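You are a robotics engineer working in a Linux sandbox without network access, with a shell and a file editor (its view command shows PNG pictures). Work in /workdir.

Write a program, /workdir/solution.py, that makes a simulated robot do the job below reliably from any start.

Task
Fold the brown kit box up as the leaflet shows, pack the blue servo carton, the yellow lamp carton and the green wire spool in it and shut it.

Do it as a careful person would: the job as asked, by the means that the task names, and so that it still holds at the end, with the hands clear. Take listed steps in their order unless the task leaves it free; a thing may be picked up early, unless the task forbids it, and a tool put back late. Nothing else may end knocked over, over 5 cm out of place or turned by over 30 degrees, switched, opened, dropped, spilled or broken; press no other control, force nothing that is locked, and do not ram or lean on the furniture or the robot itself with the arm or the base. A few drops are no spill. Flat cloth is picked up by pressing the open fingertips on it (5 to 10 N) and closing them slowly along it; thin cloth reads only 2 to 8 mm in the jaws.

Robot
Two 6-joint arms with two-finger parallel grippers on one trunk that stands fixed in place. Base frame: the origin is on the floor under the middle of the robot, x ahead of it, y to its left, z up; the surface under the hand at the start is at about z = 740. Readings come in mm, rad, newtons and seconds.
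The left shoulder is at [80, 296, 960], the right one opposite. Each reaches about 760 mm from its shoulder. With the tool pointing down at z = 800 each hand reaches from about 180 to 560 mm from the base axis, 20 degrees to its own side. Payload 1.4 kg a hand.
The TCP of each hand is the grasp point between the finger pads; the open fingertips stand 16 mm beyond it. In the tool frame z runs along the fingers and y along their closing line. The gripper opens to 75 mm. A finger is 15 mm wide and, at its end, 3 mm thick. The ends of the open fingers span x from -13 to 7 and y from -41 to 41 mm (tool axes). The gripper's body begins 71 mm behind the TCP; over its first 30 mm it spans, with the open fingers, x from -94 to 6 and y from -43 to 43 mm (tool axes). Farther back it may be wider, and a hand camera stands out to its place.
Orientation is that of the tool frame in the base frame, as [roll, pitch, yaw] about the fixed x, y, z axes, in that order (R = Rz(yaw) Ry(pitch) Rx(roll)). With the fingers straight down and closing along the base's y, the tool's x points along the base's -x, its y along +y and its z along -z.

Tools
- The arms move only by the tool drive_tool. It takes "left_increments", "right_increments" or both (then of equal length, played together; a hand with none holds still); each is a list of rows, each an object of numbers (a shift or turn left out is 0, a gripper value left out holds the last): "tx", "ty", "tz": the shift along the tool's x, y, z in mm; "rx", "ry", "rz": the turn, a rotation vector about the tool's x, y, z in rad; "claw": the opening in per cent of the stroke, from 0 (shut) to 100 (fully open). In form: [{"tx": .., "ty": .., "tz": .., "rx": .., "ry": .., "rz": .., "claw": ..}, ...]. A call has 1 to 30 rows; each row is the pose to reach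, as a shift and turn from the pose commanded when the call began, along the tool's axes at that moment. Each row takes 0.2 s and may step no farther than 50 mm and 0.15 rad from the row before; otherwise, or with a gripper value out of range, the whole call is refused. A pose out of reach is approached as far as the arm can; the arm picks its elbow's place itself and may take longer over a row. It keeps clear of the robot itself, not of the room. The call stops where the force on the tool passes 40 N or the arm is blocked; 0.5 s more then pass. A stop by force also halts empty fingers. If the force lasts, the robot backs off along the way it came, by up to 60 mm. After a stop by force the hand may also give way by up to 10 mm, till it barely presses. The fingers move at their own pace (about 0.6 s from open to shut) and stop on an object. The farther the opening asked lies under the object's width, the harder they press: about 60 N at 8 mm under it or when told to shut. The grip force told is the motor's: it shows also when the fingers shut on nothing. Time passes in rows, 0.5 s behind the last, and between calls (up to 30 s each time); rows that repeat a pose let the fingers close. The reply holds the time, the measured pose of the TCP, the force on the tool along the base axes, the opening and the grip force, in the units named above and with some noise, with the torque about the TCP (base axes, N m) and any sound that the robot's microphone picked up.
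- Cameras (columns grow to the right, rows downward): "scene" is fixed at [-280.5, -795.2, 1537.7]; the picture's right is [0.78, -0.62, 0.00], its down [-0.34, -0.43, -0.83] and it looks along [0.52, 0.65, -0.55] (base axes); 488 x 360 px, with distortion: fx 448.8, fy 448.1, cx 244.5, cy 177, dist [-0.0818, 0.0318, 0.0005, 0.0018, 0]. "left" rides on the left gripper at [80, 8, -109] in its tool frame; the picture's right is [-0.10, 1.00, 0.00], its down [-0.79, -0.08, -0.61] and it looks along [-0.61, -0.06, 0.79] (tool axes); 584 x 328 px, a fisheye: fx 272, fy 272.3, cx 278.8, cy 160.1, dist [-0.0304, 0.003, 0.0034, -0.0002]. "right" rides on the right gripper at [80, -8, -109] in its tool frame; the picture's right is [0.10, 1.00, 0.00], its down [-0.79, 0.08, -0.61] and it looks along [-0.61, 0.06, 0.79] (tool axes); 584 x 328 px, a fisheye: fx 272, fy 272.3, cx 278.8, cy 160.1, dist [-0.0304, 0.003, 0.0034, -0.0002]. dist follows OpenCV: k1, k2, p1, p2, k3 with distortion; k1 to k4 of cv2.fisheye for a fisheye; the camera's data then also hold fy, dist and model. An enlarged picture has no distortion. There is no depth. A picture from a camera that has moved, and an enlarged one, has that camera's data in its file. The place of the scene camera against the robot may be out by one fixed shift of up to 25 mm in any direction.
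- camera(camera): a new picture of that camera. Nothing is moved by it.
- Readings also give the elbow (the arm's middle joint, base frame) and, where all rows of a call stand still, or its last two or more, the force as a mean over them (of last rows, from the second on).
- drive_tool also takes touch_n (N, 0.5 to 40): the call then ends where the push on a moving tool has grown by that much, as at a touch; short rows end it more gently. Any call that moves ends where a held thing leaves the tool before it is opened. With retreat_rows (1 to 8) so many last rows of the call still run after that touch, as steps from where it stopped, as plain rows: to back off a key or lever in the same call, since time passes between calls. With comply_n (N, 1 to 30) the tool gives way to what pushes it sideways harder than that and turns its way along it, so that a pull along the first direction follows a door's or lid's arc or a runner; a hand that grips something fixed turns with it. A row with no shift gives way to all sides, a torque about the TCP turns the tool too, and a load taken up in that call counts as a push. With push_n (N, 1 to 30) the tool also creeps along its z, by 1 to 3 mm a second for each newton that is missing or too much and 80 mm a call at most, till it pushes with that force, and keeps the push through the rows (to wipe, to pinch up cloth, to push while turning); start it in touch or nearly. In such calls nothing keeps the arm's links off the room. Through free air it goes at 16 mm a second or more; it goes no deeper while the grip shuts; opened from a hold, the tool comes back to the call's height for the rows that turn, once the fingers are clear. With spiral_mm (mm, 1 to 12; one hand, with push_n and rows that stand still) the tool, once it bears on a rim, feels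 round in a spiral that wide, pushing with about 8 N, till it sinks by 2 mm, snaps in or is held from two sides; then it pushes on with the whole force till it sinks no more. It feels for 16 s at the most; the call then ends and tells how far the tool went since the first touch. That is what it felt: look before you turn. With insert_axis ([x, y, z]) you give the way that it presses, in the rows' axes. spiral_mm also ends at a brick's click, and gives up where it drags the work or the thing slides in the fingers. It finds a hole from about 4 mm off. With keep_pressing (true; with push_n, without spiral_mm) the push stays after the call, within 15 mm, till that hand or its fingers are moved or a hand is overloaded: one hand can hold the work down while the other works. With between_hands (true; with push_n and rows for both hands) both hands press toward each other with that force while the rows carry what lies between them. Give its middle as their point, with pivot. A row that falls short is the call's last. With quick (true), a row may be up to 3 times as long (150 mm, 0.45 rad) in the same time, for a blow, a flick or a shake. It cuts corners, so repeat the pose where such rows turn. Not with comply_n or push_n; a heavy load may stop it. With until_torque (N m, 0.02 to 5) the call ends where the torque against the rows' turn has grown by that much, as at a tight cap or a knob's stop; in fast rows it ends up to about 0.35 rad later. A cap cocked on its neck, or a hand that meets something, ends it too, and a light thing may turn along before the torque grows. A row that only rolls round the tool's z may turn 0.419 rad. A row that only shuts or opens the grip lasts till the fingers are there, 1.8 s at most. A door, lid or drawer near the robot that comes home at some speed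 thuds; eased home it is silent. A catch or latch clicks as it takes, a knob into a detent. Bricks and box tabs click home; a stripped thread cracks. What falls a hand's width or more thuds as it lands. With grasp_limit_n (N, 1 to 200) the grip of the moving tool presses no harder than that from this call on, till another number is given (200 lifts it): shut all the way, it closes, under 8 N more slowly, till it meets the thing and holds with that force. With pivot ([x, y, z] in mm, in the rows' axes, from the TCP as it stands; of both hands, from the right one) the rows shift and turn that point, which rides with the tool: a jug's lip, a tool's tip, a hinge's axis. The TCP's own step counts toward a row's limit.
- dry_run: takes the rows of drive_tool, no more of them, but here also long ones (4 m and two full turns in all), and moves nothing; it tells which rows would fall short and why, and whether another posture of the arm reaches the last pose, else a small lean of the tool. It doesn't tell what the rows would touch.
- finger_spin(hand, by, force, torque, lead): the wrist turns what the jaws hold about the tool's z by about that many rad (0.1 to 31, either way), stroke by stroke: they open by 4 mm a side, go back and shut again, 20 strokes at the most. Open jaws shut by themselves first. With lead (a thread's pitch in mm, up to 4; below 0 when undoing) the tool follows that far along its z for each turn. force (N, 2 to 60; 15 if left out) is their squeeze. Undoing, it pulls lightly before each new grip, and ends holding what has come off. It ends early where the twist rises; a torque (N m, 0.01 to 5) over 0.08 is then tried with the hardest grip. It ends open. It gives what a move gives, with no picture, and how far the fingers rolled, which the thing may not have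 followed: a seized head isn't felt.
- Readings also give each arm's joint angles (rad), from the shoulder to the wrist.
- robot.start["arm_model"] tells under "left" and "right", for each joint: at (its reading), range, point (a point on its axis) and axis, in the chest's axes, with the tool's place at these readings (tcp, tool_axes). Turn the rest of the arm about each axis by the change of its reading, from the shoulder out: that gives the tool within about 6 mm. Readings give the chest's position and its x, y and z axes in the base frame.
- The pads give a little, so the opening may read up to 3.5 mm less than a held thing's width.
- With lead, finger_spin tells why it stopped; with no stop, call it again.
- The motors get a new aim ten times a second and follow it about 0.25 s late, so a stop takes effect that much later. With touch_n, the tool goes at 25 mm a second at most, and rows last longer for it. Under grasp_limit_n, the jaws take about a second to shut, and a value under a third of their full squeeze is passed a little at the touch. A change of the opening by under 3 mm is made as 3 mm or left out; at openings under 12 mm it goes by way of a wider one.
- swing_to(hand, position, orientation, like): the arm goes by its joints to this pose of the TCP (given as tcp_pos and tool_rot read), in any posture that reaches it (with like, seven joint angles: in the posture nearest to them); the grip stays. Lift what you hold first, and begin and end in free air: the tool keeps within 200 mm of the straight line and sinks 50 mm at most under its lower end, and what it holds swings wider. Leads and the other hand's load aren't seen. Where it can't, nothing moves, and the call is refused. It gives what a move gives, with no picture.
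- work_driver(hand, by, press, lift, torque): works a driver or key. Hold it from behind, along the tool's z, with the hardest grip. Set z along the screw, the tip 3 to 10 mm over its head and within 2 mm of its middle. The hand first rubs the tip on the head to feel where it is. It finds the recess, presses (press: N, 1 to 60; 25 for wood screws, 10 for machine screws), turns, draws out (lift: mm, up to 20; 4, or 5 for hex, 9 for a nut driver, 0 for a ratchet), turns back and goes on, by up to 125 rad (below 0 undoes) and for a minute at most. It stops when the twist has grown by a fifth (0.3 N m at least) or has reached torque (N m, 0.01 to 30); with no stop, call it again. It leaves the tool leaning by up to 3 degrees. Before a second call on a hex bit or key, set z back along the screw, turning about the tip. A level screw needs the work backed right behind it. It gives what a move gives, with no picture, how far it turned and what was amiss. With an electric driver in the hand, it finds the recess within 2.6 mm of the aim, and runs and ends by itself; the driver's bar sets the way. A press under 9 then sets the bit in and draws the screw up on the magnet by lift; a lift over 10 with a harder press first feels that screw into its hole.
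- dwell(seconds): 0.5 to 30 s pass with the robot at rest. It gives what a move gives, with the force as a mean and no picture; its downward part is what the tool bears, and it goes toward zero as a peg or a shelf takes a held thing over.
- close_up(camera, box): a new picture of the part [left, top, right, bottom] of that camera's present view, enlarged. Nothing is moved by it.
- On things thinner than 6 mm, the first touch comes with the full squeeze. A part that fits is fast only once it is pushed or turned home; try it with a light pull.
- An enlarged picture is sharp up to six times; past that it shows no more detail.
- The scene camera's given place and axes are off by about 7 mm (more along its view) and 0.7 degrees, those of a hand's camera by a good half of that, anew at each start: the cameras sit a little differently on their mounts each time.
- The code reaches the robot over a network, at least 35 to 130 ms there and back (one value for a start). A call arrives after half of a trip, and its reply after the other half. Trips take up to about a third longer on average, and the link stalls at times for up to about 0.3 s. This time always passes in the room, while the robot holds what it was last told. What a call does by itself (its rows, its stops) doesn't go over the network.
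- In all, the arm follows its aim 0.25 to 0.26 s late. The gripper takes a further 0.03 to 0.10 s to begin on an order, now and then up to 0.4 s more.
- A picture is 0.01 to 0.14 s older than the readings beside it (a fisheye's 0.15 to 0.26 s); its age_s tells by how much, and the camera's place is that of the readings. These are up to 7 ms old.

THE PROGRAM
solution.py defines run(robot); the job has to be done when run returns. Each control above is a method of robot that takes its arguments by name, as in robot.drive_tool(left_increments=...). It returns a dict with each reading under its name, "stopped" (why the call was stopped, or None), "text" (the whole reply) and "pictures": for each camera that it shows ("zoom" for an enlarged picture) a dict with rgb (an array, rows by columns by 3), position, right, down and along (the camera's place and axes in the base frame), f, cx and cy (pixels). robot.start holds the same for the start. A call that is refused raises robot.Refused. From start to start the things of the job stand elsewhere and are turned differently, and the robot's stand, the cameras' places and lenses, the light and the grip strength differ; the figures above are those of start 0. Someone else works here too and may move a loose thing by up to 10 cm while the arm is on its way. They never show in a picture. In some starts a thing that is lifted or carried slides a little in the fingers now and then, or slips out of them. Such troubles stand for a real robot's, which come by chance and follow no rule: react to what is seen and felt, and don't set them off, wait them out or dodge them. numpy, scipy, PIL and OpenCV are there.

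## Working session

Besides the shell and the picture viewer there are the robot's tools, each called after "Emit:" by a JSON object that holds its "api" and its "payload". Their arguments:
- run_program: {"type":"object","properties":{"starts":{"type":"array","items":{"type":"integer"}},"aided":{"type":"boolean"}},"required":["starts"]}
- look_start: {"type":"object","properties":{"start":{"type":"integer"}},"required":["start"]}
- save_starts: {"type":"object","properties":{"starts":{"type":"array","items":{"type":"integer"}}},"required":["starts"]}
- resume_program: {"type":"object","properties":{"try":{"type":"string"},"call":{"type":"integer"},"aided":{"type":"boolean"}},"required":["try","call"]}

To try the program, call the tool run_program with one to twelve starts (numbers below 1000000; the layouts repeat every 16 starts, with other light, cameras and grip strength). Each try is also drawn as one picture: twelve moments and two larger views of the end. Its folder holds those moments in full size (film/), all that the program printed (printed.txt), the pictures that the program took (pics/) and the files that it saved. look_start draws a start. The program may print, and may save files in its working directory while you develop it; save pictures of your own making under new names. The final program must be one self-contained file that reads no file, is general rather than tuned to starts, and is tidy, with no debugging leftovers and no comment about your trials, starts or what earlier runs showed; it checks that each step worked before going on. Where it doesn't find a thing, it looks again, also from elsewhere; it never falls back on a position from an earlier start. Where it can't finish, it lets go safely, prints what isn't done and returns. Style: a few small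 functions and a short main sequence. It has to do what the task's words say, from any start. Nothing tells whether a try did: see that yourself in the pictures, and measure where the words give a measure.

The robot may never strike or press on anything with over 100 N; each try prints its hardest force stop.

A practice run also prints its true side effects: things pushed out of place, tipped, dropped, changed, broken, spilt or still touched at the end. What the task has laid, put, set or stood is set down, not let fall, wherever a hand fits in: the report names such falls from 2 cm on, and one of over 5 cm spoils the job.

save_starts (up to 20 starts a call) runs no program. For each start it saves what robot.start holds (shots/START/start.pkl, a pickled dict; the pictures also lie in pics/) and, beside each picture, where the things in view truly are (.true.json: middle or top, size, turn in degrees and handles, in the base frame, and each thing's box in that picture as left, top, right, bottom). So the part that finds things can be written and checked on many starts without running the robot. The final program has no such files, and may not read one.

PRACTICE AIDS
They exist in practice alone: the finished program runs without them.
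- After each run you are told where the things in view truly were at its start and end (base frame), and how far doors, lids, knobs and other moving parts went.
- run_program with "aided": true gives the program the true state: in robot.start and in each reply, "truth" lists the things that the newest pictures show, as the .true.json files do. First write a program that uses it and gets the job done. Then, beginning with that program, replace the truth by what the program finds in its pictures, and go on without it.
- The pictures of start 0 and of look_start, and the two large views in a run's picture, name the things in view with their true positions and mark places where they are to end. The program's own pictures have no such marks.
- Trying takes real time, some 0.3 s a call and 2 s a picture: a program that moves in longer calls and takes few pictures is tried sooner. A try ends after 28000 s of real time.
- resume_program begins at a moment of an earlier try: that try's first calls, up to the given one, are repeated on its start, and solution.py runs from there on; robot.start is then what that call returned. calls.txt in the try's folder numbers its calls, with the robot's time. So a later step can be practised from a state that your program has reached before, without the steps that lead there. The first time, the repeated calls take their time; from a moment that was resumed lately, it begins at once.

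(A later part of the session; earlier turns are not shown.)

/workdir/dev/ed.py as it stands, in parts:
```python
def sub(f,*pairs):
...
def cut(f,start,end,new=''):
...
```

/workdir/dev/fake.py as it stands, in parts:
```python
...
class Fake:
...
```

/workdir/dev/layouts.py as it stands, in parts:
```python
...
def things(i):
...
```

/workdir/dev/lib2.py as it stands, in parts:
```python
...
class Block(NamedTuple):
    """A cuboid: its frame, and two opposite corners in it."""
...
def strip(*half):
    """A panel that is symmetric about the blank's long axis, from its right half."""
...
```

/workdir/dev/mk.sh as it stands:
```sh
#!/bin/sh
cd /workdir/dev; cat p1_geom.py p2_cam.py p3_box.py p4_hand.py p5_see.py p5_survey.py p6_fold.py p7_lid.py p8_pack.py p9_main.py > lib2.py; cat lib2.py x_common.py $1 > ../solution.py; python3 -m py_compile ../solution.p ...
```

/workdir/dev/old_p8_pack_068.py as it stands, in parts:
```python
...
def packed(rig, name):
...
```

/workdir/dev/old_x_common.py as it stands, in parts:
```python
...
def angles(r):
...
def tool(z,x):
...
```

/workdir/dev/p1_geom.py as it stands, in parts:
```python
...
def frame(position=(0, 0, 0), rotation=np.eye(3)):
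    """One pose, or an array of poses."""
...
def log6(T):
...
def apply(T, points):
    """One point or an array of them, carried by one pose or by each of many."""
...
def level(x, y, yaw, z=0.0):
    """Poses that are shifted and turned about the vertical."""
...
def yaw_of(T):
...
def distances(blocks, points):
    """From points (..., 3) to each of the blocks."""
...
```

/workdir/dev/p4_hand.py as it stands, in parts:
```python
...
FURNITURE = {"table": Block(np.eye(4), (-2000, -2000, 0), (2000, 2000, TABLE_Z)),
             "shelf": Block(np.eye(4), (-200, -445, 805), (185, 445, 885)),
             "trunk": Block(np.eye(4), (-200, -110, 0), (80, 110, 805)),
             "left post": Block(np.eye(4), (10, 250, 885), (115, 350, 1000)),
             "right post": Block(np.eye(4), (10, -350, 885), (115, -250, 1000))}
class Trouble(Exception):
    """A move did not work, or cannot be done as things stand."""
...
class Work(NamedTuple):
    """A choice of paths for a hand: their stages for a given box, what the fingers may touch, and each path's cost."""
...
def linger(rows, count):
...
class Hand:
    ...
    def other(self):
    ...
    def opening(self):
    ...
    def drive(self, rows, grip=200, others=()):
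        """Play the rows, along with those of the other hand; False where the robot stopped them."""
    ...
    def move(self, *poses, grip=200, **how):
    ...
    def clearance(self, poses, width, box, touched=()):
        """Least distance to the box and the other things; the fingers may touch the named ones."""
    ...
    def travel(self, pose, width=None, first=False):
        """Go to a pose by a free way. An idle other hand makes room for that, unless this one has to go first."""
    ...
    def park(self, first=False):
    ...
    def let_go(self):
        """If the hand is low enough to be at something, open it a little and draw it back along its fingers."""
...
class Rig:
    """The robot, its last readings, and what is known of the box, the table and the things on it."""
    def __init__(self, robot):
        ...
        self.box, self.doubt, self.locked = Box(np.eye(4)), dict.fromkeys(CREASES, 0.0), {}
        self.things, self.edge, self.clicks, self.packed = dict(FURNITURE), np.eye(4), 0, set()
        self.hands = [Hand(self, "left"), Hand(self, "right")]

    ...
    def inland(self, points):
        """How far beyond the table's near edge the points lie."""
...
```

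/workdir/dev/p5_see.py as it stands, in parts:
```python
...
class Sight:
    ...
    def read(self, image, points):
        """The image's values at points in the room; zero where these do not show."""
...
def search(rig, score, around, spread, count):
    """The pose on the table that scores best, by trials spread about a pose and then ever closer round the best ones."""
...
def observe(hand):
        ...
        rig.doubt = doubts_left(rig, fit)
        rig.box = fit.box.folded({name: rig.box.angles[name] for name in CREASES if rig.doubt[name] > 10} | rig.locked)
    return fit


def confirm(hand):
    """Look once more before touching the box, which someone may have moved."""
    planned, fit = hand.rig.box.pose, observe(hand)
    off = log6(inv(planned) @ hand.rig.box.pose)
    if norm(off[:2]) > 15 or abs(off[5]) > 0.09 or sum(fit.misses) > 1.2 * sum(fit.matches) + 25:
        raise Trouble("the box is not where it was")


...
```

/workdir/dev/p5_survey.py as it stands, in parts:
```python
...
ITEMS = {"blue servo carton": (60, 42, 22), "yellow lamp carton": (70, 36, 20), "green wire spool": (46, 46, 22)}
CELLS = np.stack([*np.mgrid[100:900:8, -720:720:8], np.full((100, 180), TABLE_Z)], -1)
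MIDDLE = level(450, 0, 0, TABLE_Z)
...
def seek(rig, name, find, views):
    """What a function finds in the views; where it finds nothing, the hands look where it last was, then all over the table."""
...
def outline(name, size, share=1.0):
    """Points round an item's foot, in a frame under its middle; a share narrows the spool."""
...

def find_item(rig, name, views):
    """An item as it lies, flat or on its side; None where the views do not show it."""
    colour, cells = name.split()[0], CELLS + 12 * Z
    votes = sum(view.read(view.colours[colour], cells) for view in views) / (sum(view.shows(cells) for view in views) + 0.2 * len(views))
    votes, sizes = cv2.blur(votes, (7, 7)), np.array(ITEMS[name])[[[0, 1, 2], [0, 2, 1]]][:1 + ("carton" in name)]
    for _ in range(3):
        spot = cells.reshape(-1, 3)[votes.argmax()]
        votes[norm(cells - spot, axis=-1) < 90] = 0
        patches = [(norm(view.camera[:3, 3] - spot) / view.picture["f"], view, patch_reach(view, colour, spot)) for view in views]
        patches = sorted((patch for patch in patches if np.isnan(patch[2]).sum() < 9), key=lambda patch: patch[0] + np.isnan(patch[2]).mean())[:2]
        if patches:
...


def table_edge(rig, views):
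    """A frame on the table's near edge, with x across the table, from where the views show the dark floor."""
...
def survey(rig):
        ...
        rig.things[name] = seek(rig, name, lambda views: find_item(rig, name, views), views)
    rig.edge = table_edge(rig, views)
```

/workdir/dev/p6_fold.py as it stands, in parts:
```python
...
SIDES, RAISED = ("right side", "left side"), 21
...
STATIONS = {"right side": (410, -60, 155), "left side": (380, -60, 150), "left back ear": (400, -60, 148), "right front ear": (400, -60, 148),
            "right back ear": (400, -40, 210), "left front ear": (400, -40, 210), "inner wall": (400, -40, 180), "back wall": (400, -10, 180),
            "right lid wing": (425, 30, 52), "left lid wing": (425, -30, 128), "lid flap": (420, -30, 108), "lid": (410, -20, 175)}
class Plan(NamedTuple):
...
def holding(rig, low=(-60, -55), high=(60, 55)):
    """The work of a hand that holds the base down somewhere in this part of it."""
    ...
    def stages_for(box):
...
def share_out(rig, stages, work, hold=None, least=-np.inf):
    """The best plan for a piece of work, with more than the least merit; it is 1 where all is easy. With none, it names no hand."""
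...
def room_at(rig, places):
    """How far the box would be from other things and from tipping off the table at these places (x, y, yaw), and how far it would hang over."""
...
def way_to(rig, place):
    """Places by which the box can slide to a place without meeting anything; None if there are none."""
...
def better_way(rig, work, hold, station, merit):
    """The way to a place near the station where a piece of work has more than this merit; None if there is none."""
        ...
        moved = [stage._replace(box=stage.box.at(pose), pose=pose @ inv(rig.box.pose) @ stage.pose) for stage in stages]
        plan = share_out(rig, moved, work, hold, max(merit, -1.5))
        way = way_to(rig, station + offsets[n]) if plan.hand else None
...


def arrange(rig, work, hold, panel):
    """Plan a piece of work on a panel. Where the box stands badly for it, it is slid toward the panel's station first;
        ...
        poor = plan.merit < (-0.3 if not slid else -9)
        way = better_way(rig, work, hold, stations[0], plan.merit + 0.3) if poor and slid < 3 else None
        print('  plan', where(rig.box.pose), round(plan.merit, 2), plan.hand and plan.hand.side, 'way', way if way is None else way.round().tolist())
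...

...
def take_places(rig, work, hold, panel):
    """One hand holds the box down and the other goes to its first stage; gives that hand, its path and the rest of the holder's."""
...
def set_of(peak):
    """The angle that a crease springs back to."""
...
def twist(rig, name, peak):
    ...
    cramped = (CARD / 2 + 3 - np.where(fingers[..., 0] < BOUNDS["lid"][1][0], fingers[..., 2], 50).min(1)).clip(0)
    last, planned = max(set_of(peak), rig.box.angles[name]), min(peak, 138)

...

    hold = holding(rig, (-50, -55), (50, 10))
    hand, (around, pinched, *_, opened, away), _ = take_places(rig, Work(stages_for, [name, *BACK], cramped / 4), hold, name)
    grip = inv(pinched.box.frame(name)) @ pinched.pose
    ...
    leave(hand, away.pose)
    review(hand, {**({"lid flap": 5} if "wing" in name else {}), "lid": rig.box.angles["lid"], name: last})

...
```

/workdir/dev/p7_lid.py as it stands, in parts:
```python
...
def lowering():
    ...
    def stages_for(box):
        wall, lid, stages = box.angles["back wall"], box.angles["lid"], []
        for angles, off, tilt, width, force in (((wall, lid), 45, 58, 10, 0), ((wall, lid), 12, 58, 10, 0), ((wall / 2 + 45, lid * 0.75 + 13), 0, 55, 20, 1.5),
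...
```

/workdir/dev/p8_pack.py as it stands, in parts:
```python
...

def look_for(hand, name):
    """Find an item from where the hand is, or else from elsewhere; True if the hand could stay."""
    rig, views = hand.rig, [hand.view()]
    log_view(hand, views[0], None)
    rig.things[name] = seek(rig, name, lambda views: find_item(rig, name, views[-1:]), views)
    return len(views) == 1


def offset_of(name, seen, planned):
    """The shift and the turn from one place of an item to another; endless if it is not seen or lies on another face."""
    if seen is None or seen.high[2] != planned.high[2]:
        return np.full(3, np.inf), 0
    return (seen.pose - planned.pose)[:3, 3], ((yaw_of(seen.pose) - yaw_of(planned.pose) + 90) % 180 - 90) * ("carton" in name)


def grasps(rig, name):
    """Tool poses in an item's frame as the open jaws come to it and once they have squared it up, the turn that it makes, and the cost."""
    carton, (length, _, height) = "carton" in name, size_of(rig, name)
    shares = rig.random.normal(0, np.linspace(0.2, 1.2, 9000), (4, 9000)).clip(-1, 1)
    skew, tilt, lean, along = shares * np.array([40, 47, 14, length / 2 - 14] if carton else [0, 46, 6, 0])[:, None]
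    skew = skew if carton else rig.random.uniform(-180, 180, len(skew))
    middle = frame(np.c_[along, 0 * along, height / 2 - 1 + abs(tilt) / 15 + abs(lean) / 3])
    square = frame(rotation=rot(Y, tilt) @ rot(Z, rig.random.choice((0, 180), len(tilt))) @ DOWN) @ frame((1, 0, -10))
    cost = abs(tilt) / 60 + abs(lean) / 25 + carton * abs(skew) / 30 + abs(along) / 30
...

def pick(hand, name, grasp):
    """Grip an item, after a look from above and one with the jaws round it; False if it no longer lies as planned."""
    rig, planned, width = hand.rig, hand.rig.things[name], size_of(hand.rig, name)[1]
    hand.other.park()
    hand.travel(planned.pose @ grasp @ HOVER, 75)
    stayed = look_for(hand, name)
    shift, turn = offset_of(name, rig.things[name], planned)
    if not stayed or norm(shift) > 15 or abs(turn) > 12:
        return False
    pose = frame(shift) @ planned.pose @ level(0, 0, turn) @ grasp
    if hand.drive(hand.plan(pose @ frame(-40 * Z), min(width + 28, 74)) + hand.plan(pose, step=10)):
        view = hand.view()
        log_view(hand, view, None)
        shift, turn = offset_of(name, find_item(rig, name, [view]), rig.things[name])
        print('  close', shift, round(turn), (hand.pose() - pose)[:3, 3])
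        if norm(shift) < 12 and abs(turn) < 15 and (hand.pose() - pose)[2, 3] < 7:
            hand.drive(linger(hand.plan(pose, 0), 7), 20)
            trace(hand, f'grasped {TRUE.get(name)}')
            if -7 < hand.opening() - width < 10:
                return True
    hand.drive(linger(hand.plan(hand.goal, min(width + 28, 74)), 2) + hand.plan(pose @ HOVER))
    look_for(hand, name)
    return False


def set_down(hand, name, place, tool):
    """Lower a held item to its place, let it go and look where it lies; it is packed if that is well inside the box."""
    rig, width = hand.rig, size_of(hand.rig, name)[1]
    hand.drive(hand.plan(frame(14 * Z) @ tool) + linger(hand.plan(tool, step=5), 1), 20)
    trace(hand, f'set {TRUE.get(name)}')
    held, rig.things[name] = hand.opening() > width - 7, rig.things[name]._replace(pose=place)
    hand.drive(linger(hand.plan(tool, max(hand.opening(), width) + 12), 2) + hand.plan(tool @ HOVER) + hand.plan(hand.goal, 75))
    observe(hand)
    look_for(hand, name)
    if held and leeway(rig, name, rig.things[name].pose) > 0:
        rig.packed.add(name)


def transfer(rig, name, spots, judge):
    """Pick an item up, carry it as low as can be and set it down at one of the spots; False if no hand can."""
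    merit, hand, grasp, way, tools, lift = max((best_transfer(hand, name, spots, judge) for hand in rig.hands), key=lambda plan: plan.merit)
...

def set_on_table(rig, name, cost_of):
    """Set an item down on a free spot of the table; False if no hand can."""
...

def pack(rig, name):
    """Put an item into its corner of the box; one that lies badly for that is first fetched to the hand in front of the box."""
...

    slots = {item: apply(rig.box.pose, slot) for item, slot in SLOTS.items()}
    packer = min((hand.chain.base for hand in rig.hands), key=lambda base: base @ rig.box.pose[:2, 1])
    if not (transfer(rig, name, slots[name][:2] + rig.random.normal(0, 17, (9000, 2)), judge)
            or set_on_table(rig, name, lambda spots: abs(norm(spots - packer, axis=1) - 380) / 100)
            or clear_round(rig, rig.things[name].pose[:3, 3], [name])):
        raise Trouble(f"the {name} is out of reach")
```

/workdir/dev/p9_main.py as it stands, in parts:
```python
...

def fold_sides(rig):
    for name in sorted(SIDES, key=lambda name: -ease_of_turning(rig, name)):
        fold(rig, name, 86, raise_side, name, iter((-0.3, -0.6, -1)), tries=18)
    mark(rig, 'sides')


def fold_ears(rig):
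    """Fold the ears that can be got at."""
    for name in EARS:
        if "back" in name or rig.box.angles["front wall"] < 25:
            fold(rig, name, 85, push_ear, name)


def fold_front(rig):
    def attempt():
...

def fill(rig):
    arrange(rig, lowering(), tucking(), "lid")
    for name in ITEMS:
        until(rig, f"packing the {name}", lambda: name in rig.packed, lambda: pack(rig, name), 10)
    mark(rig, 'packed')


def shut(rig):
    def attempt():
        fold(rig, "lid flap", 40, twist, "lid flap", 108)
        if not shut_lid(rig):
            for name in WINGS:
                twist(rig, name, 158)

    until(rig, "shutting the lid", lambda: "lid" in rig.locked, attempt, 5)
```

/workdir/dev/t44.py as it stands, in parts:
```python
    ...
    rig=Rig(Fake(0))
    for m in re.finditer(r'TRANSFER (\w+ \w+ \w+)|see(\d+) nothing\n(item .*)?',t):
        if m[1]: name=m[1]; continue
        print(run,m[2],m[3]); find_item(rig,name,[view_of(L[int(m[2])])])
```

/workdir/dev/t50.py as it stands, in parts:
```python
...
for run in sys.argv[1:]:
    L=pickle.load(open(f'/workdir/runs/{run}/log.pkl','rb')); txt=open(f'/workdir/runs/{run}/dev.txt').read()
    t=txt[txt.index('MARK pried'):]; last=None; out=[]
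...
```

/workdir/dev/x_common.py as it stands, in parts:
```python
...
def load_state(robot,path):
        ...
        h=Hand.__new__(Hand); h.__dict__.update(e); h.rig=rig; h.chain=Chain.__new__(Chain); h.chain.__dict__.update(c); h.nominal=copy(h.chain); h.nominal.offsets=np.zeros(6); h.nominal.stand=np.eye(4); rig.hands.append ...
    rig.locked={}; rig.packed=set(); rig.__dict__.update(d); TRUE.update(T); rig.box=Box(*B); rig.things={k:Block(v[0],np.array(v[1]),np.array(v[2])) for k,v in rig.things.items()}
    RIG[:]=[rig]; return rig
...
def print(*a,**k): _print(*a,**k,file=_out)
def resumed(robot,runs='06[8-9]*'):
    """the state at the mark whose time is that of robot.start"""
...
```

View /workdir/v/a.png

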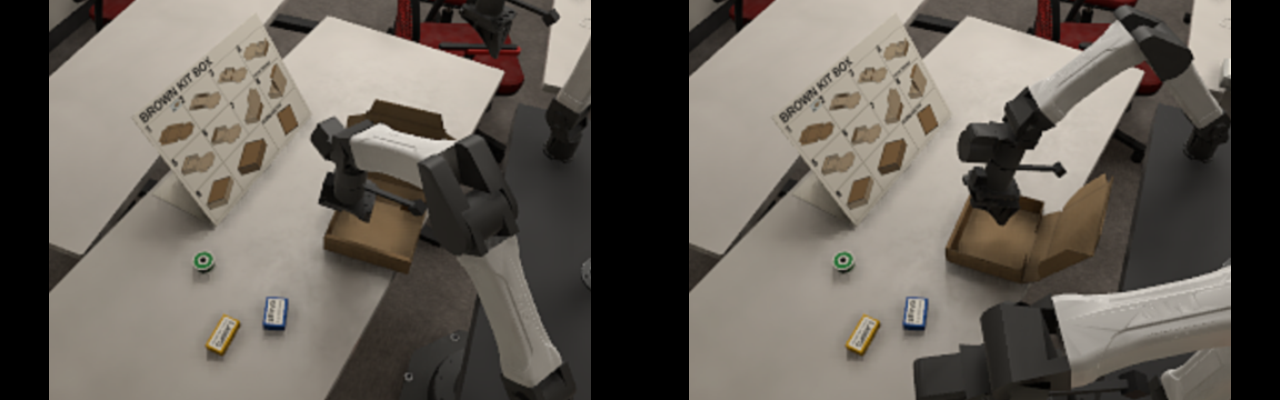

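```bash
cd /workdir/dev; for f in p4_hand p5_see p5_survey p6_fold p7_lid p8_pack p9_main; do cp $f.py old_${f}_071.py; done; cat > e1.py <<'E'
from ed import *
sub('p4_hand.py',
 ('(-200, -445, 805), (185, 445, 885)','(-200, -445, 805), (192, 445, 885)'),
 ('(-200, -110, 0), (80, 110, 805)','(-200, -110, 0), (80, 110, 2000)'),
 ('dict(FURNITURE), np.eye(4), 0, set()','dict(FURNITURE), np.eye(4), 0, {}'))
sub('p5_see.py',
 ('''def confirm(hand):
    """Look once more before touching the box, which someone may have moved."""
    planned, fit = hand.rig.box.pose, observe(hand)
    off = log6(inv(planned) @ hand.rig.box.pose)
    if norm(off[:2]) > 15 or abs(off[5]) > 0.09 or sum(fit.misses) > 1.2 * sum(fit.matches) + 25:
        raise Trouble("the box is not where it was")
''','''def unmoved(hand):
    """Look whether the box still stands where it did; someone may have moved it."""
    planned, fit = hand.rig.box.pose, observe(hand)
    off = log6(inv(planned) @ hand.rig.box.pose)
    return norm(off[:2]) < 15 and abs(off[5]) < 0.09 and sum(fit.misses) < 1.2 * sum(fit.matches) + 25


def confirm(hand):
    if not unmoved(hand):
        raise Trouble("the box is not where it was")
'''))
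sub('p5_survey.py',
 ('''    colour, cells = name.split()[0], CELLS + 12 * Z
''','''    colour, cells, last = name.split()[0], CELLS + 12 * Z, rig.things[name].pose if name in rig.things else MIDDLE
'''),
 ('''    votes, sizes = cv2.blur(votes, (7, 7)), np.array(ITEMS[name])[[[0, 1, 2], [0, 2, 1]]][:1 + ("carton" in name)]
    for _ in range(3):
''','''    votes = cv2.blur(votes, (7, 7)) * (rig.inland(cells) > -20) / (150 + norm(cells - last[:3, 3], axis=-1))
    sizes = np.array(ITEMS[name])[[[0, 1, 2], [0, 2, 1]]][:1 + ("carton" in name)]
    for _ in range(3):
        if votes.max() < 1e-5:
            break
'''),
 ('def find_item(rig, name, views):','def find_item(rig, name, views, hidden=8):'),
 ('"""An item as it lies, flat or on its side; None where the views do not show it."""','"""An item as it lies, flat or on its side; None where the views do not show it, or hide more of its 24 sides than allowed."""'),
 ('np.isnan(patch[2]).sum() < 9','np.isnan(patch[2]).sum() <= hidden'),
 ('''    for name in ITEMS:
        rig.things[name] = seek(rig, name, lambda views: find_item(rig, name, views), views)
    rig.edge = table_edge(rig, views)''','''    rig.edge = table_edge(rig, views)
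    for name in ITEMS:
        rig.things[name] = seek(rig, name, lambda views: find_item(rig, name, views), views)'''))
sub('p6_fold.py',
 ('last, planned = max(set_of(peak), rig.box.angles[name]), min(peak, 138)','last, planned = max(set_of(peak) + 7, rig.box.angles[name]), min(peak, 138)'),
 ('''    hold = holding(rig, (-50, -55), (50, 10))
    hand, (around, pinched, *_, opened, away), _ = take_places(rig, Work(stages_for, [name, *BACK], cramped / 4), hold, name)''',
  '''    flap = ["lid flap"] * bool(rig.box.angles["lid flap"] < 40)
    work = Work(stages_for, [name, "back wall", "lid", *flap], cramped / 4)
    hand, (around, pinched, *_, opened, away), _ = take_places(rig, work, holding(rig, (-50, -55), (50, 10)), name)'''),
 ('''review(hand, {**({"lid flap": 5} if "wing" in name else {}), "lid"''','''review(hand, {**dict.fromkeys(flap, 5), "lid"'''))
sub('p7_lid.py',
 ('wall, lid, stages = box.angles["back wall"], box.angles["lid"], []','wall, lid, stages = max(box.angles["back wall"], 38), max(box.angles["lid"], 23), []'))
cut('p8_pack.py','def look_for(','def grasps(','''def look_for(hand, name):
    """Find an item from where the hand is, or else from elsewhere; True if the hand could stay. Well inside the box it counts as packed."""
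    rig, views = hand.rig, [hand.view()]
    log_view(hand, views[0], None)
    rig.things[name] = seek(rig, name, lambda views: find_item(rig, name, views[-1:]), views)
    if rig.locked and leeway(rig, name, rig.things[name].pose) > 0:
        rig.packed[name] = inv(rig.box.pose) @ rig.things[name].pose
    return len(views) == 1


def look_between_jaws(hand, name):
    """An item as it shows between the jaws; as it was last seen if they hide too much of it."""
    view = hand.view()
    log_view(hand, view, None)
    return find_item(hand.rig, name, [view], 14) or hand.rig.things[name]


def offset_of(name, seen, planned):
    """The shift and the turn from one place of an item to another."""
    return apply(seen.pose, seen.high * Z) - apply(planned.pose, planned.high * Z), ((yaw_of(seen.pose) - yaw_of(planned.pose) + 90) % 180 - 90) * ("carton" in name)


''')
cut('p8_pack.py','def pick(','def set_on_table(','''def pick(hand, name, grasp):
    """Grip an item, after a look from above and one with the jaws round it; False if it no longer lies as planned."""
    rig, planned, width = hand.rig, hand.rig.things[name], size_of(hand.rig, name)[1]
    hand.other.park()
    hand.travel(planned.pose @ grasp @ HOVER, 75)
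    stayed = look_for(hand, name)
    shift, turn = offset_of(name, rig.things[name], planned)
    if not stayed or norm(shift) > 15 or abs(turn) > 12 or name in rig.packed:
        return False
    pose = frame(shift) @ planned.pose @ level(0, 0, turn) @ grasp
    if hand.drive(hand.plan(pose @ frame(-40 * Z), min(width + 28, 74)) + hand.plan(pose, step=10)):
        shift, turn = offset_of(name, look_between_jaws(hand, name), rig.things[name])
        print('  close', shift, round(turn), (hand.pose() - pose)[:3, 3])
        if norm(shift) < 12 and abs(turn) < 15 and (hand.pose() - pose)[2, 3] < 7:
            hand.drive(linger(hand.plan(pose, 0), 7), 20)
            trace(hand, 'grasped')
            if -7 < hand.opening() - width < 10:
                return True
    hand.drive(linger(hand.plan(hand.goal, min(width + 28, 74)), 2) + hand.plan(pose @ HOVER))
    look_for(hand, name)
    return False


def lower(hand, tool):
    """Lower a held item bit by bit; False if it comes down on something too early."""
    for height in (30, 10):
        if hand.goal[2, 3] > tool[2, 3] + height and not (hand.move(frame(height * Z) @ tool, grip=20) and (hand.pose() - hand.goal)[2, 3] < 8):
            return False
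    return True


def set_down(hand, name, place, tool):
    """Set a held item on its place, let it go and look where it lies."""
    rig = hand.rig
    hand.drive(linger(hand.plan(tool, step=5), 1), 20)
    trace(hand, f'set {(hand.pose() - tool)[:3, 3]}')
    rig.things[name] = rig.things[name]._replace(pose=place)
    hand.drive(linger(hand.plan(tool, max(hand.opening(), size_of(rig, name)[1]) + 12), 2) + hand.plan(tool @ HOVER) + hand.plan(hand.goal, 75))
    confirm(hand)
    look_for(hand, name)


def lowest_way(plan, name):
    """The tool's poses along a transfer, each lifted no higher than it has to be."""
    rig, lifts = plan.hand.rig, np.full(len(plan.way), plan.lift)
    blocks = [block for other, block in {**rig.things, **rig.box.blocks()}.items() if other not in (name, "table", "base")]
    for lift in LIFTS[LIFTS < plan.lift][::-1]:
        room = (plan.hand.clearance(frame(lift * Z) @ plan.tools, size_of(rig, name)[1], rig.box, [name, "table"]) - 15, headroom(rig, plan.way, lift),
                distances(blocks, apply(frame(lift * Z) @ plan.way, outline(name, size_of(rig, name)))).min((1, 2)) - 25)
        lifts[minimum_filter1d(np.min(room, 0), 3) > 0] = lift
    return frame(np.outer(lifts, Z)) @ plan.tools


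def transfer(rig, name, spots, judge):
    """Pick an item up, carry it as low as can be and set it down at one of the spots; False if no hand can.

    If the way or the spot turns out not to be free, the item is taken back."""
    plan = max((best_transfer(hand, name, spots, judge) for hand in rig.hands), key=lambda plan: plan.merit)
    merit, hand, grasp, way, tools, lift = plan
    print('TRANSFER', name, round(merit, 2), hand and (hand.side, int(lift), grasp[:3, [2, 3]].T.round(2).tolist(), where(way[-1])))
    if hand and pick(hand, name, grasp):
        slip = (look_between_jaws(hand, name).pose - hand.pose() @ inv(grasp))[:3, 3] @ way[0, :3, 0]
        print('  slip', round(slip, 1))
        tools[:, :3, 3] -= np.clip(slip, -20, 20) * way[:, :3, 0]
        tools[0] = hand.goal
        path = lowest_way(plan, name)
        if hand.move(*path, grip=20) and unmoved(hand) and lower(hand, tools[-1]):
            set_down(hand, name, way[-1], tools[-1])
        elif hand.opening() > size_of(rig, name)[1] - 7:
            hand.move(*path[norm(path - hand.goal, axis=(1, 2)).argmin()::-1], frame(10 * Z) @ tools[0], grip=20)
            set_down(hand, name, way[0], tools[0])
            raise Trouble(f"the {name} could not be carried to its place")
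        else:
            hand.let_go()
            look_for(hand, name)
    return hand is not None


''')
sub('p8_pack.py',
 ('''    slots = {item: apply(rig.box.pose, slot) for item, slot in SLOTS.items()}
''','''    rig.things |= {item: rig.things[item]._replace(pose=rig.box.pose @ pose) for item, pose in rig.packed.items()}
    slots = {item: apply(rig.box.pose, slot) for item, slot in SLOTS.items()}
'''))
cut('p9_main.py','def fold_sides(','def fold_ears(','''def fold_sides(rig):
    """The side that is easier to get at comes first; should it fail, it is tried again once the box can be slid by the other."""
    def ease(name):
        return ease_of_turning(rig, name) - 5 * (rig.inland(rig.box.frame(name)[:3, 3]) < 60)

    first, second = sorted(SIDES, key=ease, reverse=True)
    with suppress(Trouble):
        fold(rig, first, 86, raise_side, first, iter((-0.3, -0.6, -1)), tries=18)
    for name in (second, first):
        fold(rig, name, 86, raise_side, name, iter((-0.3, -0.6, -1)), tries=18)
    mark(rig, 'sides')


''')
cut('p9_main.py','def fill(','ENDOFFILE','') if False else None
s=open('p9_main.py').read(); s=s[:s.index('def fill(')]+'''def fill(rig):
    def attempt(name):
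        if not rig.packed:
            arrange(rig, lowering(), tucking(), "lid")
        pack(rig, name)

    for name in ITEMS:
        until(rig, f"packing the {name}", lambda: name in rig.packed, lambda: attempt(name), 10)
    mark(rig, 'packed')


def shut(rig):
    def attempt():
        fold_lid(rig)
        if not shut_lid(rig):
            for name in WINGS:
                twist(rig, name, 158)

    until(rig, "shutting the lid", lambda: "lid" in rig.locked, attempt, 5)
'''; open('p9_main.py','w').write(s)
E
python e1.py; sed -n 1,20p p1_geom.py; cat ed.py; cat mk.sh; cat sim.py
```

```text
from copy import copy
from functools import cached_property
from typing import Callable, NamedTuple

import cv2
import numpy as np
from numpy.linalg import inv, norm
from scipy.ndimage import map_coordinates, minimum_filter1d
from scipy.spatial.transform import Rotation

TABLE_Z = 740.0
X, Y, Z = np.eye(3)
CROSS = np.swapaxes(np.cross(np.eye(3)[:, None], np.eye(3)), 1, 2)


# ---------------------------------------------------------------- rigid frames

def frame(position=(0, 0, 0), rotation=np.eye(3)):
    """One pose, or an array of poses."""
    T = np.zeros(np.broadcast_shapes(np.shape(position)[:-1], np.shape(rotation)[:-2]) + (4, 4))
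def sub(f,*pairs):
    s=open(f).read()
    for a,b in pairs:
        assert a in s,(f,a)
        s=s.replace(a,b)
    open(f,'w').write(s)
def cut(f,start,end,new=''):
    s=open(f).read(); i=s.index(start); j=s.index(end,i) if end else len(s)
    open(f,'w').write(s[:i]+new+s[j:])
#!/bin/sh
cd /workdir/dev; cat p1_geom.py p2_cam.py p3_box.py p4_hand.py p5_see.py p5_survey.py p6_fold.py p7_lid.py p8_pack.py p9_main.py > lib2.py; cat lib2.py x_common.py $1 > ../solution.py; python3 -m py_compile ../solution.py
"""kinematic dry run of the whole job on a layout"""
from top import *
import time,traceback
LEAF[4]=level(429,-334,215,740); LEAF[13]=level(296,-399,213,740)
def setup(i):
    rig=world(i); rig.edge=LEAF[i]@level(0,-388,90) if i!=13 else level(237,0,312,740); rig.robot.r['text']='click'
    for h in rig.hands: h.mount=h.mount
    return rig
def observe(hand): hand.rig.doubt=dict.fromkeys(CREASES,1.); return Fit(0,0,0,np.array([100]),np.array([0]))
S.tell_apart=lambda h,*s:(setattr(h.rig,'box',h.rig.box.folded(s[0])),setattr(h.rig,'clicks',2),s[0])[2]
S.observe=observe; S.inspect=lambda h,*n:observe(h); S.look_for=lambda h,n:True; S.find_item=lambda rig,n,v:rig.things[n]; Hand.view=lambda h:None; S.log_view=lambda *a:None; S.mark=lambda rig,tag:OUT.append(f'MARK {tag} t{rig.robot.t:.0f} cpu{time.process_time()-T0[0]:.0f}'); S.trace=lambda *a:None
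op=Hand.opening; HELD=[None]
def opening(h):
    w=op(h)
    if w<1 and hasattr(h,'goal'):
        for n in ITEMS:
            if n in h.rig.things and norm(h.rig.things[n].pose[:3,3]-h.goal[:3,3])<45: HELD[0]=n
        if HELD[0]: return ITEMS[HELD[0]][1]
    elif w>1: HELD[0]=None
    return w
Hand.opening=opening
def review(h,a):
    a={k:min(v,31) if k in SIDES and h.rig.box.angles[k]<32 and v<45 else v for k,v in a.items()}
    if set(a)==set(SIDES): a={}
    h.rig.box=h.rig.box.folded(a|h.rig.locked)
S.review=review
OUT=[]; T0=[0]
S.print=lambda *a,**k:OUT.append(' '.join(map(str,a)))
def brief():
    s=''
    for l in OUT:
        w=l.split()
        if w[0] in('PRY','PUSH','TURN','ROLL','RAISE','TWIST','SHUT','SEAT','SQUEEZE'): s+=' '+w[0][:2]+''.join(x[0] for x in w[1:] if not x.isdigit())
        elif w[0]=='plan': s+=':'+('X' if w[2]=='-inf' else '%.1f%s'%(float(w[2]),w[3][0]))+('' if w[-1]=='None' else '>'+str([int(v) for v in eval(l.split('way ')[1])[-1]]).replace(' ',''))
        elif w[0]=='SLIDE': s+='~'
        elif w[0]=='TRANSFER': s+=f' T{w[1][0]}{w[4]}'
        elif w[0] in('TROUBLE','FAIL'): s+=' !'+l[:70]+'!'
        elif w[0]=='MARK' and w[1]=='end': s+=' '+l
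    return s
if __name__=='__main__':
  for i in map(int,sys.argv[1:]):
    OUT.clear(); T0[0]=time.process_time(); rig=setup(i); ims=[]
    try:
        for step in (fold_sides,fold_front,fold_lid,fill,shut): step(rig); ims.append(drig(rig,i))
    except Trouble as e: OUT.append(f'FAIL {e}')
    except Exception: traceback.print_exc()
    S.mark(rig,'end'); open(f'sim_{i}.txt','w').write('\n'.join(OUT)); print(i,brief(),flush=True); pickle.dump(ims+[drig(rig,i)],open(f'sim_{i}.pkl','wb'))
```

```bash
cd /workdir/dev; cat > e2.py <<'E'
from ed import *
sub('p8_pack.py',('''    rig.things |= {item: rig.things[item]._replace(pose=rig.box.pose @ pose) for item, pose in rig.packed.items()}
''',''))
sub('p5_see.py',('''if rig.doubt[name] > 10} | rig.locked)
    return fit''','''if rig.doubt[name] > 10} | rig.locked)
        rig.things |= {item: rig.things[item]._replace(pose=rig.box.pose @ pose) for item, pose in rig.packed.items()}
    return fit'''))
sub('p9_main.py',('''    with suppress(Trouble):
        fold(rig, first, 86, raise_side, first, iter((-0.3, -0.6, -1)), tries=18)
    for name in (second, first):
        fold(rig, name, 86, raise_side, name, iter((-0.3, -0.6, -1)), tries=18)
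''','''    for turn, name in enumerate((first, second, first)):
        try:
            fold(rig, name, 86, raise_side, name, iter((-0.3, -0.6, -1)), tries=18)
        except Trouble:
            if turn:
                raise
            recover(rig.hands[0], True)
'''),('''        fold_lid(rig)
        if not shut_lid''','''        if rig.box.angles["back wall"] < 25 or rig.box.angles["lid flap"] < 40:
            fold_lid(rig)
        if not shut_lid'''))
sub('sim.py',("S.look_for=lambda h,n:True; S.find_item=lambda rig,n,v:rig.things[n];","S.look_for=look_for; S.find_item=lambda rig,n,*v:rig.things[n];"),
 ("S.tell_apart=","def look_for(h,n):\n    r=h.rig\n    if r.locked and leeway(r,n,r.things[n].pose)>0: r.packed[n]=inv(r.box.pose)@r.things[n].pose\n    return True\nS.tell_apart="))
sub('x_common.py',("rig.packed=set(); rig.__dict__.update(d);","rig.__dict__.update(d); rig.packed=d['packed'] if isinstance(d.get('packed'),dict) else {n:inv(B[0])@d['things'][n][0] for n in d.get('packed',())};"),("'06[8-9]*'","'07*'"))
E
python e2.py; ./mk.sh x24.py; nproc; export OMP_NUM_THREADS=1; cat > t53.py <<'E'
from vw import *
import re
S.print=lambda *a:None
for run in sys.argv[1:]:
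    L=entries(run); txt=open(f'/workdir/runs/{run}/dev.txt').read()
    if 'TRANSFER' not in txt: continue
    t=txt[txt.index('TRANSFER'):]; rig=Rig(Fake(0)); rig.edge=level(250,0,0); last=None
    for m in re.finditer(r'TRANSFER (\w+ \w+ \w+)|see(\d+) nothing\n((?:item .*\n)*)(  close)?',t):
        if m[1]: name=m[1]; continue
        if m[3]: true=eval(m[3].strip().split('\n')[-1].split(' (',2)[2].join('( '))
        if m[4] and not m[3]:
            rig.things[name]=Block(level(*true[0][:2],true[1],741),0*X,X); b=find_item(rig,name,[view_of(L[int(m[2])])],14)
            print(run,m[2],name[:5],true,b and (where(b.pose),b.high[2]))
        elif m[3] and re.search(r'\(1\d\d,-[45]',m[3]):
            rig.things[name]=Block(level(*true[0][:2],true[1],741),0*X,X); b=find_item(rig,name,[view_of(L[int(m[2])])])
            print(run,m[2],'rack',name[:5],true,b and (where(b.pose),b.high[2]))
E
(python t53.py 071_start1 071_start4 071_start6 071_start12 071_start15 &  python sim.py 14 & python sim.py 13 & python sim.py 4 & wait) 2>&1 | cut -c1-900
```

```text
2
071_start1 107 rack blue  ([516.0, 226.0, 751.0], -73.0, 0) ('(515,224,287)', np.float64(22.0))
071_start1 109 rack blue  ([516.0, 226.0, 751.0], -73.0, 0) ('(516,223,287)', np.float64(22.0))
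071_start4 67 yello ([619.0, -82.0, 750.0], -166.0, 0) ('(613,-89,14)', np.float64(20.0))
071_start4 152 yello ([606.0, -84.0, 750.0], -161.0, 0) None
071_start4 155 yello ([606.0, -84.0, 750.0], -161.0, 0) ('(616,-88,19)', np.float64(20.0))
071_start4 158 yello ([622.0, -84.0, 750.0], -159.0, 0) ('(620,-87,22)', np.float64(20.0))
071_start4 161 yello ([622.0, -84.0, 750.0], -159.0, 0) ('(615,-87,23)', np.float64(20.0))
071_start6 48 blue  ([562.0, 170.0, 751.0], 124.0, 0) ('(645,120,316)', np.float64(22.0))
071_start6 122 rack blue  ([440.0, -59.0, 754.0], 105.0, 0) ('(445,-86,109)', np.float64(22.0))
071_start12 119 rack blue  ([448.0, -58.0, 754.0], 107.0, 0) ('(445,-61,287)', np.float64(22.0))
071_start12 126 yello ([576.0, 294.0, 750.0], -143.0, 0) None
071_start15 119 rack blue  ([448.0, -72.0, 754.0], 96.0, 0) ('(449,-76,96)', np.float64(22.0))
071_start15 122 rack blue  ([446.0, -57.0, 754.0], 113.0, 0) ('(446,-59,293)', np.float64(22.0))
071_start15 124 rack blue  ([446.0, -57.0, 754.0], 113.0, 0) ('(445,-61,292)', np.float64(22.0))
071_start15 125 rack blue  ([446.0, -57.0, 754.0], 113.0, 0) ('(447,-60,293)', np.float64(22.0))
071_start15 127 rack blue  ([446.0, -57.0, 754.0], 113.0, 0) ('(446,-58,292)', np.float64(22.0))
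14  PRrs:0.5l PRrs:0.5l PRrs:0.5l TUrs:-0.2r PUrs:-0.1l PRls:0.3r PRls:0.3r PRls:0.3r TUls:X>[388,-58,154]~:-0.3r PUls:-0.4r>[403,-79,138]~:-0.0r PUlbe:-0.2r PUrfe:0.6l PUrbe:X>[398,-55,195]~:0.2r PUlfe:-0.4l>[369,15,198]~:0.0l PRiw:X>[400,-40,180]~:0.7l PRiw:0.7l PRiw:0.7l RO:0.1l SE:1.0l PRlf:1.0r PRlf:1.0r PRlf:1.0r RAL:0.4r TWrlw:X>[452,45,46]~~:-0.2l TWllw:X>[434,-38,132]~~:0.1r TWlf:X>[446,-14,106]~:0.2l:X>[410,-20,175]~~:0.8r Tb-1.05 Ty-3.47 Tg-0.37 SH:0.8r MARK end t892 cpu101
13  PRls:0.9r PRls:0.9r PRls:0.9r PRls:0.9r TUls:0.5r PUls:0.2r PRrs:X Tb-0.97:X Ty-0.61:X>[410,-54,132]~:1.0r PRrs:1.0r PRrs:1.0r TUrs:-0.2r PUrs:0.2l PUlbe:-0.2r PUrfe:0.8l PUrbe:X Tg-1.56:X Tb-0.49:X>[509,-38,115]~:-0.0l PUlfe:X>[453,17,44]~~:0.8r PRiw:0.6r PRiw:0.6r PRiw:0.6r RO:X>[405,36,-2]~:0.2r SE:1.0r PRlf:X>[357,-59,-39]~~:0.8l PRlf:0.8l PRlf:0.8l RAL:X>[399,-21,5]~:0.5l TWrlw:X>[427,30,52]~:-0.1l TWllw:X>[433,-27,129]~~:0.5r TWlf:X>[432,-42,98]~:0.3l:X>[411,-3,175]~~:0.2r Tb-inf Tb-4.31:0.2r Tb-4.97 Ty-0.24 Tg-inf Tg-inf !TROUBLE the green wire spool is out of reach! Tg-inf Tg-inf !TROUBLE the green wire spool is out of reach! Tg-inf Tg-inf !TROUBLE the green wire spool is out of reach! Tg-inf Tg-inf !TROUBLE the green wire spool is out of reach! Tg-inf Tg-inf !TROUBLE the green wire spool is out of reach! !FAIL packing the green wire spool! MARK end t852 cpu256
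4  PRrs:1.0r PRrs:1.0r PRrs:1.0r TUrs:0.1r PUrs:0.2l PRls:1.0r PRls:1.0r PRls:1.0r TUls:0.2r PUls:X>[302,-152,124]~:0.1r PUlbe:-1.6r>[308,-153,136]~:-0.8r PUrfe:0.5l PUrbe:X Tg-1.49:X Tb-2.2:X Ty-3.27:X:X !TROUBLE the work is out of reach! PUrbe:X Tb-2.04:X Ty-1.82:X Tg-0.58:X:X !TROUBLE the work is out of reach! PUrbe:X Tb-1.86:X Ty-1.72:X>[408,16,170]~:-1.2r PUlfe:-1.2l>[385,25,172]~:-0.2l PRiw:X>[376,-45,155]~:0.7l PRiw:0.7l PRiw:0.7l RO:0.0l SE:1.0l PRlf:X>[407,17,164]~:0.9r PRlf:0.9r PRlf:0.9r RAL:X Tb-2.64:X Tg-1.03:X Ty-2.03:X:X>[401,-112,7]~~~~:0.5l TWrlw:X>[416,-53,27]~:-0.8l TWllw:X>[424,-53,127]~~:0.6r TWlf:X>[418,-11,103]~:-0.0l:X>[392,-21,175]~~:0.1r Tb-1.68 Ty-5.33 Tg0.02 SH:0.1r MARK end t1088 cpu272
```

```bash
cd /workdir/dev; cat t46.py; python t46.py 4 13
```

```text
import pickle,sys,cv2,numpy as np
I=[]
for i in sys.argv[1:]:
    L=pickle.load(open(f'sim_{i}.pkl','rb')); L=(L+[L[-1]]*4)[:4]; I.append(np.hstack(L))
cv2.imwrite('/workdir/v/a.png',np.vstack(I))
```

View /workdir/v/a.png

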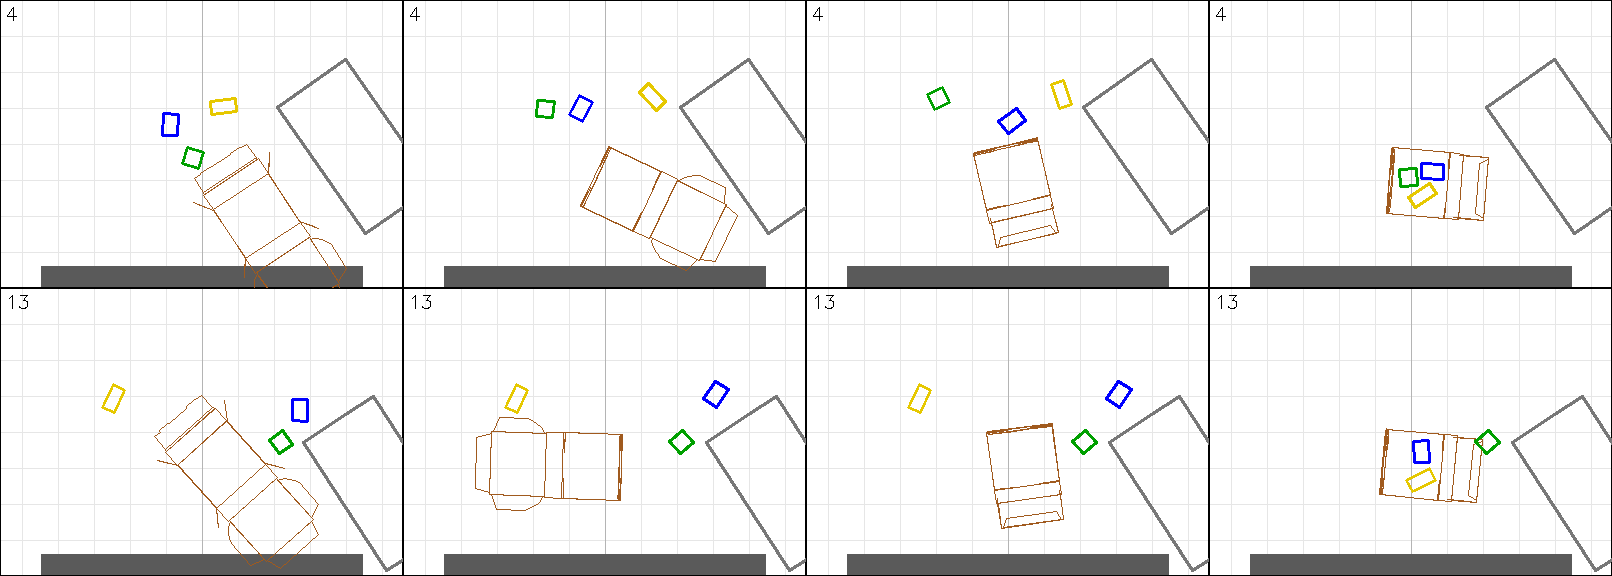

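```bash
cd /workdir/dev; cat > e3.py <<'E'
from ed import *
sub('p9_main.py',('''    def attempt(name):
        if not rig.packed:
            arrange(rig, lowering(), tucking(), "lid")
        pack(rig, name)

    for name in ITEMS:
        until(rig, f"packing the {name}", lambda: name in rig.packed, lambda: attempt(name), 10)
''','''    """The box is packed where it can be shut."""
    work, hold = lowering(), tucking()
    until(rig, "placing the box", lambda: share_out(rig, work.stages_for(rig.box), work, hold).hand, lambda: arrange(rig, work, hold, "lid"), 3)
    for name in ITEMS:
        until(rig, f"packing the {name}", lambda: name in rig.packed, lambda: pack(rig, name), 12)
'''))
sub('p8_pack.py',('''def pack(rig, name):''','''def turn_aside(rig):
    """Slide the box such that its lid is toward the robot and bars the way to neither side."""
    places = STATIONS["lid flap"] + rig.random.normal(0, (30, 50, 15), (20, 3))
    ways = (way_to(rig, place) for place in places[room_at(rig, places)[0] > 14])
    return any(all(slide(rig, place) for place in way) for way in ways if way is not None)


def pack(rig, name):'''),
('''            or clear_round(rig, rig.things[name].pose[:3, 3], [name])):''','''            or clear_round(rig, rig.things[name].pose[:3, 3], [name]) or turn_aside(rig)):'''))
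sub('p6_fold.py',('share_out(rig, moved, work, hold, max(merit, -1.5))','share_out(rig, moved, work, hold, merit)'),
 ('better_way(rig, work, hold, stations[0], plan.merit + 0.3) if','better_way(rig, work, hold, stations[0], max(plan.merit + 0.3, -1.5 - len(moved) / 3)) if'))
sub('sim.py',("rig=setup(i); ims=[]","rig=setup(i%16); rig.random=np.random.default_rng(i//16); ims=[]"))
E
python e3.py; ./mk.sh x24.py; export OMP_NUM_THREADS=1; (python sim.py 13 29 & python sim.py 4 20 & wait) 2>&1 | cut -c1-900
```

```text
13  PRls:0.9r PRls:0.9r PRls:0.9r PRls:0.9r TUls:0.5r PUls:0.2r PRrs:X Tb-0.97:X Ty-0.61:X>[410,-54,132]~:1.0r PRrs:1.0r PRrs:1.0r TUrs:-0.2r PUrs:0.2l PUlbe:-0.2r PUrfe:0.8l PUrbe:X Tg-1.56:X Tb-0.49:X>[509,-38,115]~:-0.0l PUlfe:X>[453,17,44]~~:0.8r PRiw:0.6r PRiw:0.6r PRiw:0.6r RO:X>[405,36,-2]~:0.2r SE:1.0r PRlf:X>[357,-59,-39]~~:0.8l PRlf:0.8l PRlf:0.8l RAL:X>[399,-21,5]~:0.5l TWrlw:X>[427,30,52]~:-0.1l TWllw:X>[433,-27,129]~~:0.5r TWlf:X>[432,-42,98]~:0.3l:X>[419,4,175]~~:0.3r Tb-inf Tb-3.76 Tb-4.34 Ty-0.55 Tg-inf Tg-inf~~ Tg0.07 SH:X>[408,-11,176]~~:-0.0r MARK end t974 cpu233
4  PRrs:1.0r PRrs:1.0r PRrs:1.0r TUrs:0.1r PUrs:0.2l PRls:1.0r PRls:1.0r PRls:1.0r TUls:0.2r PUls:X>[302,-152,124]~:0.1r PUlbe:-1.6r>[308,-153,136]~:-0.8r PUrfe:0.5l PUrbe:X Tg-1.49:X Tb-2.2:X Ty-3.27:X:X !TROUBLE the work is out of reach! PUrbe:X Tb-2.04:X Ty-1.82:X Tg-0.58:X:X !TROUBLE the work is out of reach! PUrbe:X Tb-1.86:X Ty-1.72:X>[408,16,170]~:-1.2r PUlfe:-1.2l>[385,25,172]~:-0.2l PRiw:X>[376,-45,155]~:0.7l PRiw:0.7l PRiw:0.7l RO:0.0l SE:1.0l PRlf:X>[407,17,164]~:0.9r PRlf:0.9r PRlf:0.9r RAL:X Tb-2.64:X Tg-1.03:X Ty-2.03:X:X>[401,-112,7]~~~~:0.5l TWrlw:X>[416,-53,27]~:-0.8l TWllw:X>[424,-53,127]~~:0.6r TWlf:X>[418,-11,103]~:-0.0l:X>[393,-23,172]~~:0.2r Tb-1.67 Ty-4.88 Tg0.22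 SH:0.2r MARK end t1087 cpu244
20  PRrs:1.0r PRrs:1.0r PRrs:1.0r TUrs:0.1r PUrs:0.2l PRls:1.0r PRls:1.0r PRls:1.0r TUls:-0.4r>[250,-73,158]~~:0.1r PUls:0.2r PUlbe:-1.1r PUrfe:-0.6l>[313,-173,134]~:0.5l PUrbe:X Tg-2.09:X Tb-0.96:X Ty-3.23:X:X !TROUBLE the work is out of reach! PUrbe:X Tg-1.61:X Ty-1.82:X Tb-1.05:X:X !TROUBLE the work is out of reach! PUrbe:X Tg-1.27:X Ty-2.25:X:X>[399,-35,30]~~~~:0.3l PUlfe:0.7r PRiw:1.0r PRiw:1.0r PRiw:1.0r RO:X>[386,-12,3]~:-0.6r SE:1.0r PRlf:X>[281,-217,-28]~~:0.8r PRlf:0.8r PRlf:0.8r RAL:-0.2l TWrlw:X>[428,18,53]~~:-0.1l TWllw:X>[431,-25,128]~~:0.3r TWlf:X>[426,-44,101]~:0.2l:X>[417,-32,171]~~:-0.0r Tb-1.43 Ty-1.26 Tg0.72 SH:-0.0r MARK end t984 cpu181
29  PRls:0.9r PRls:0.9r PRls:0.9r TUls:0.2r PUls:0.2r PRrs:X Tb-1.38:X>[356,-131,135]~:0.9r PRrs:0.9r PRrs:0.9r TUrs:-0.8r PUrs:X>[352,-130,122]~:-0.4l PUlbe:-0.8r>[300,-42,164]~:-0.1r PUrfe:X>[354,-118,120]~~:0.6l PUrbe:X Ty-1.5:X>[451,25,47]~~~:0.3l PUlfe:0.8r PRiw:0.6r PRiw:0.6r PRiw:0.6r RO:X>[400,23,-10]~:-0.3r SE:0.9r PRlf:X>[347,-75,-64]~~:0.3l PRlf:0.3l PRlf:0.3l RAL:X>[398,-20,-1]~~:0.5l TWrlw:X>[430,27,52]~:0.1l TWllw:X>[436,-15,127]~~:0.1r TWlf:X>[439,-28,104]~:0.4l:X>[414,-6,177]~~:0.1r Tb-1.63 Ty-0.61 Tg-inf Tg-inf~ Tg0.77 SH:X>[405,-14,173]~:-0.0r MARK end t926 cpu236
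```

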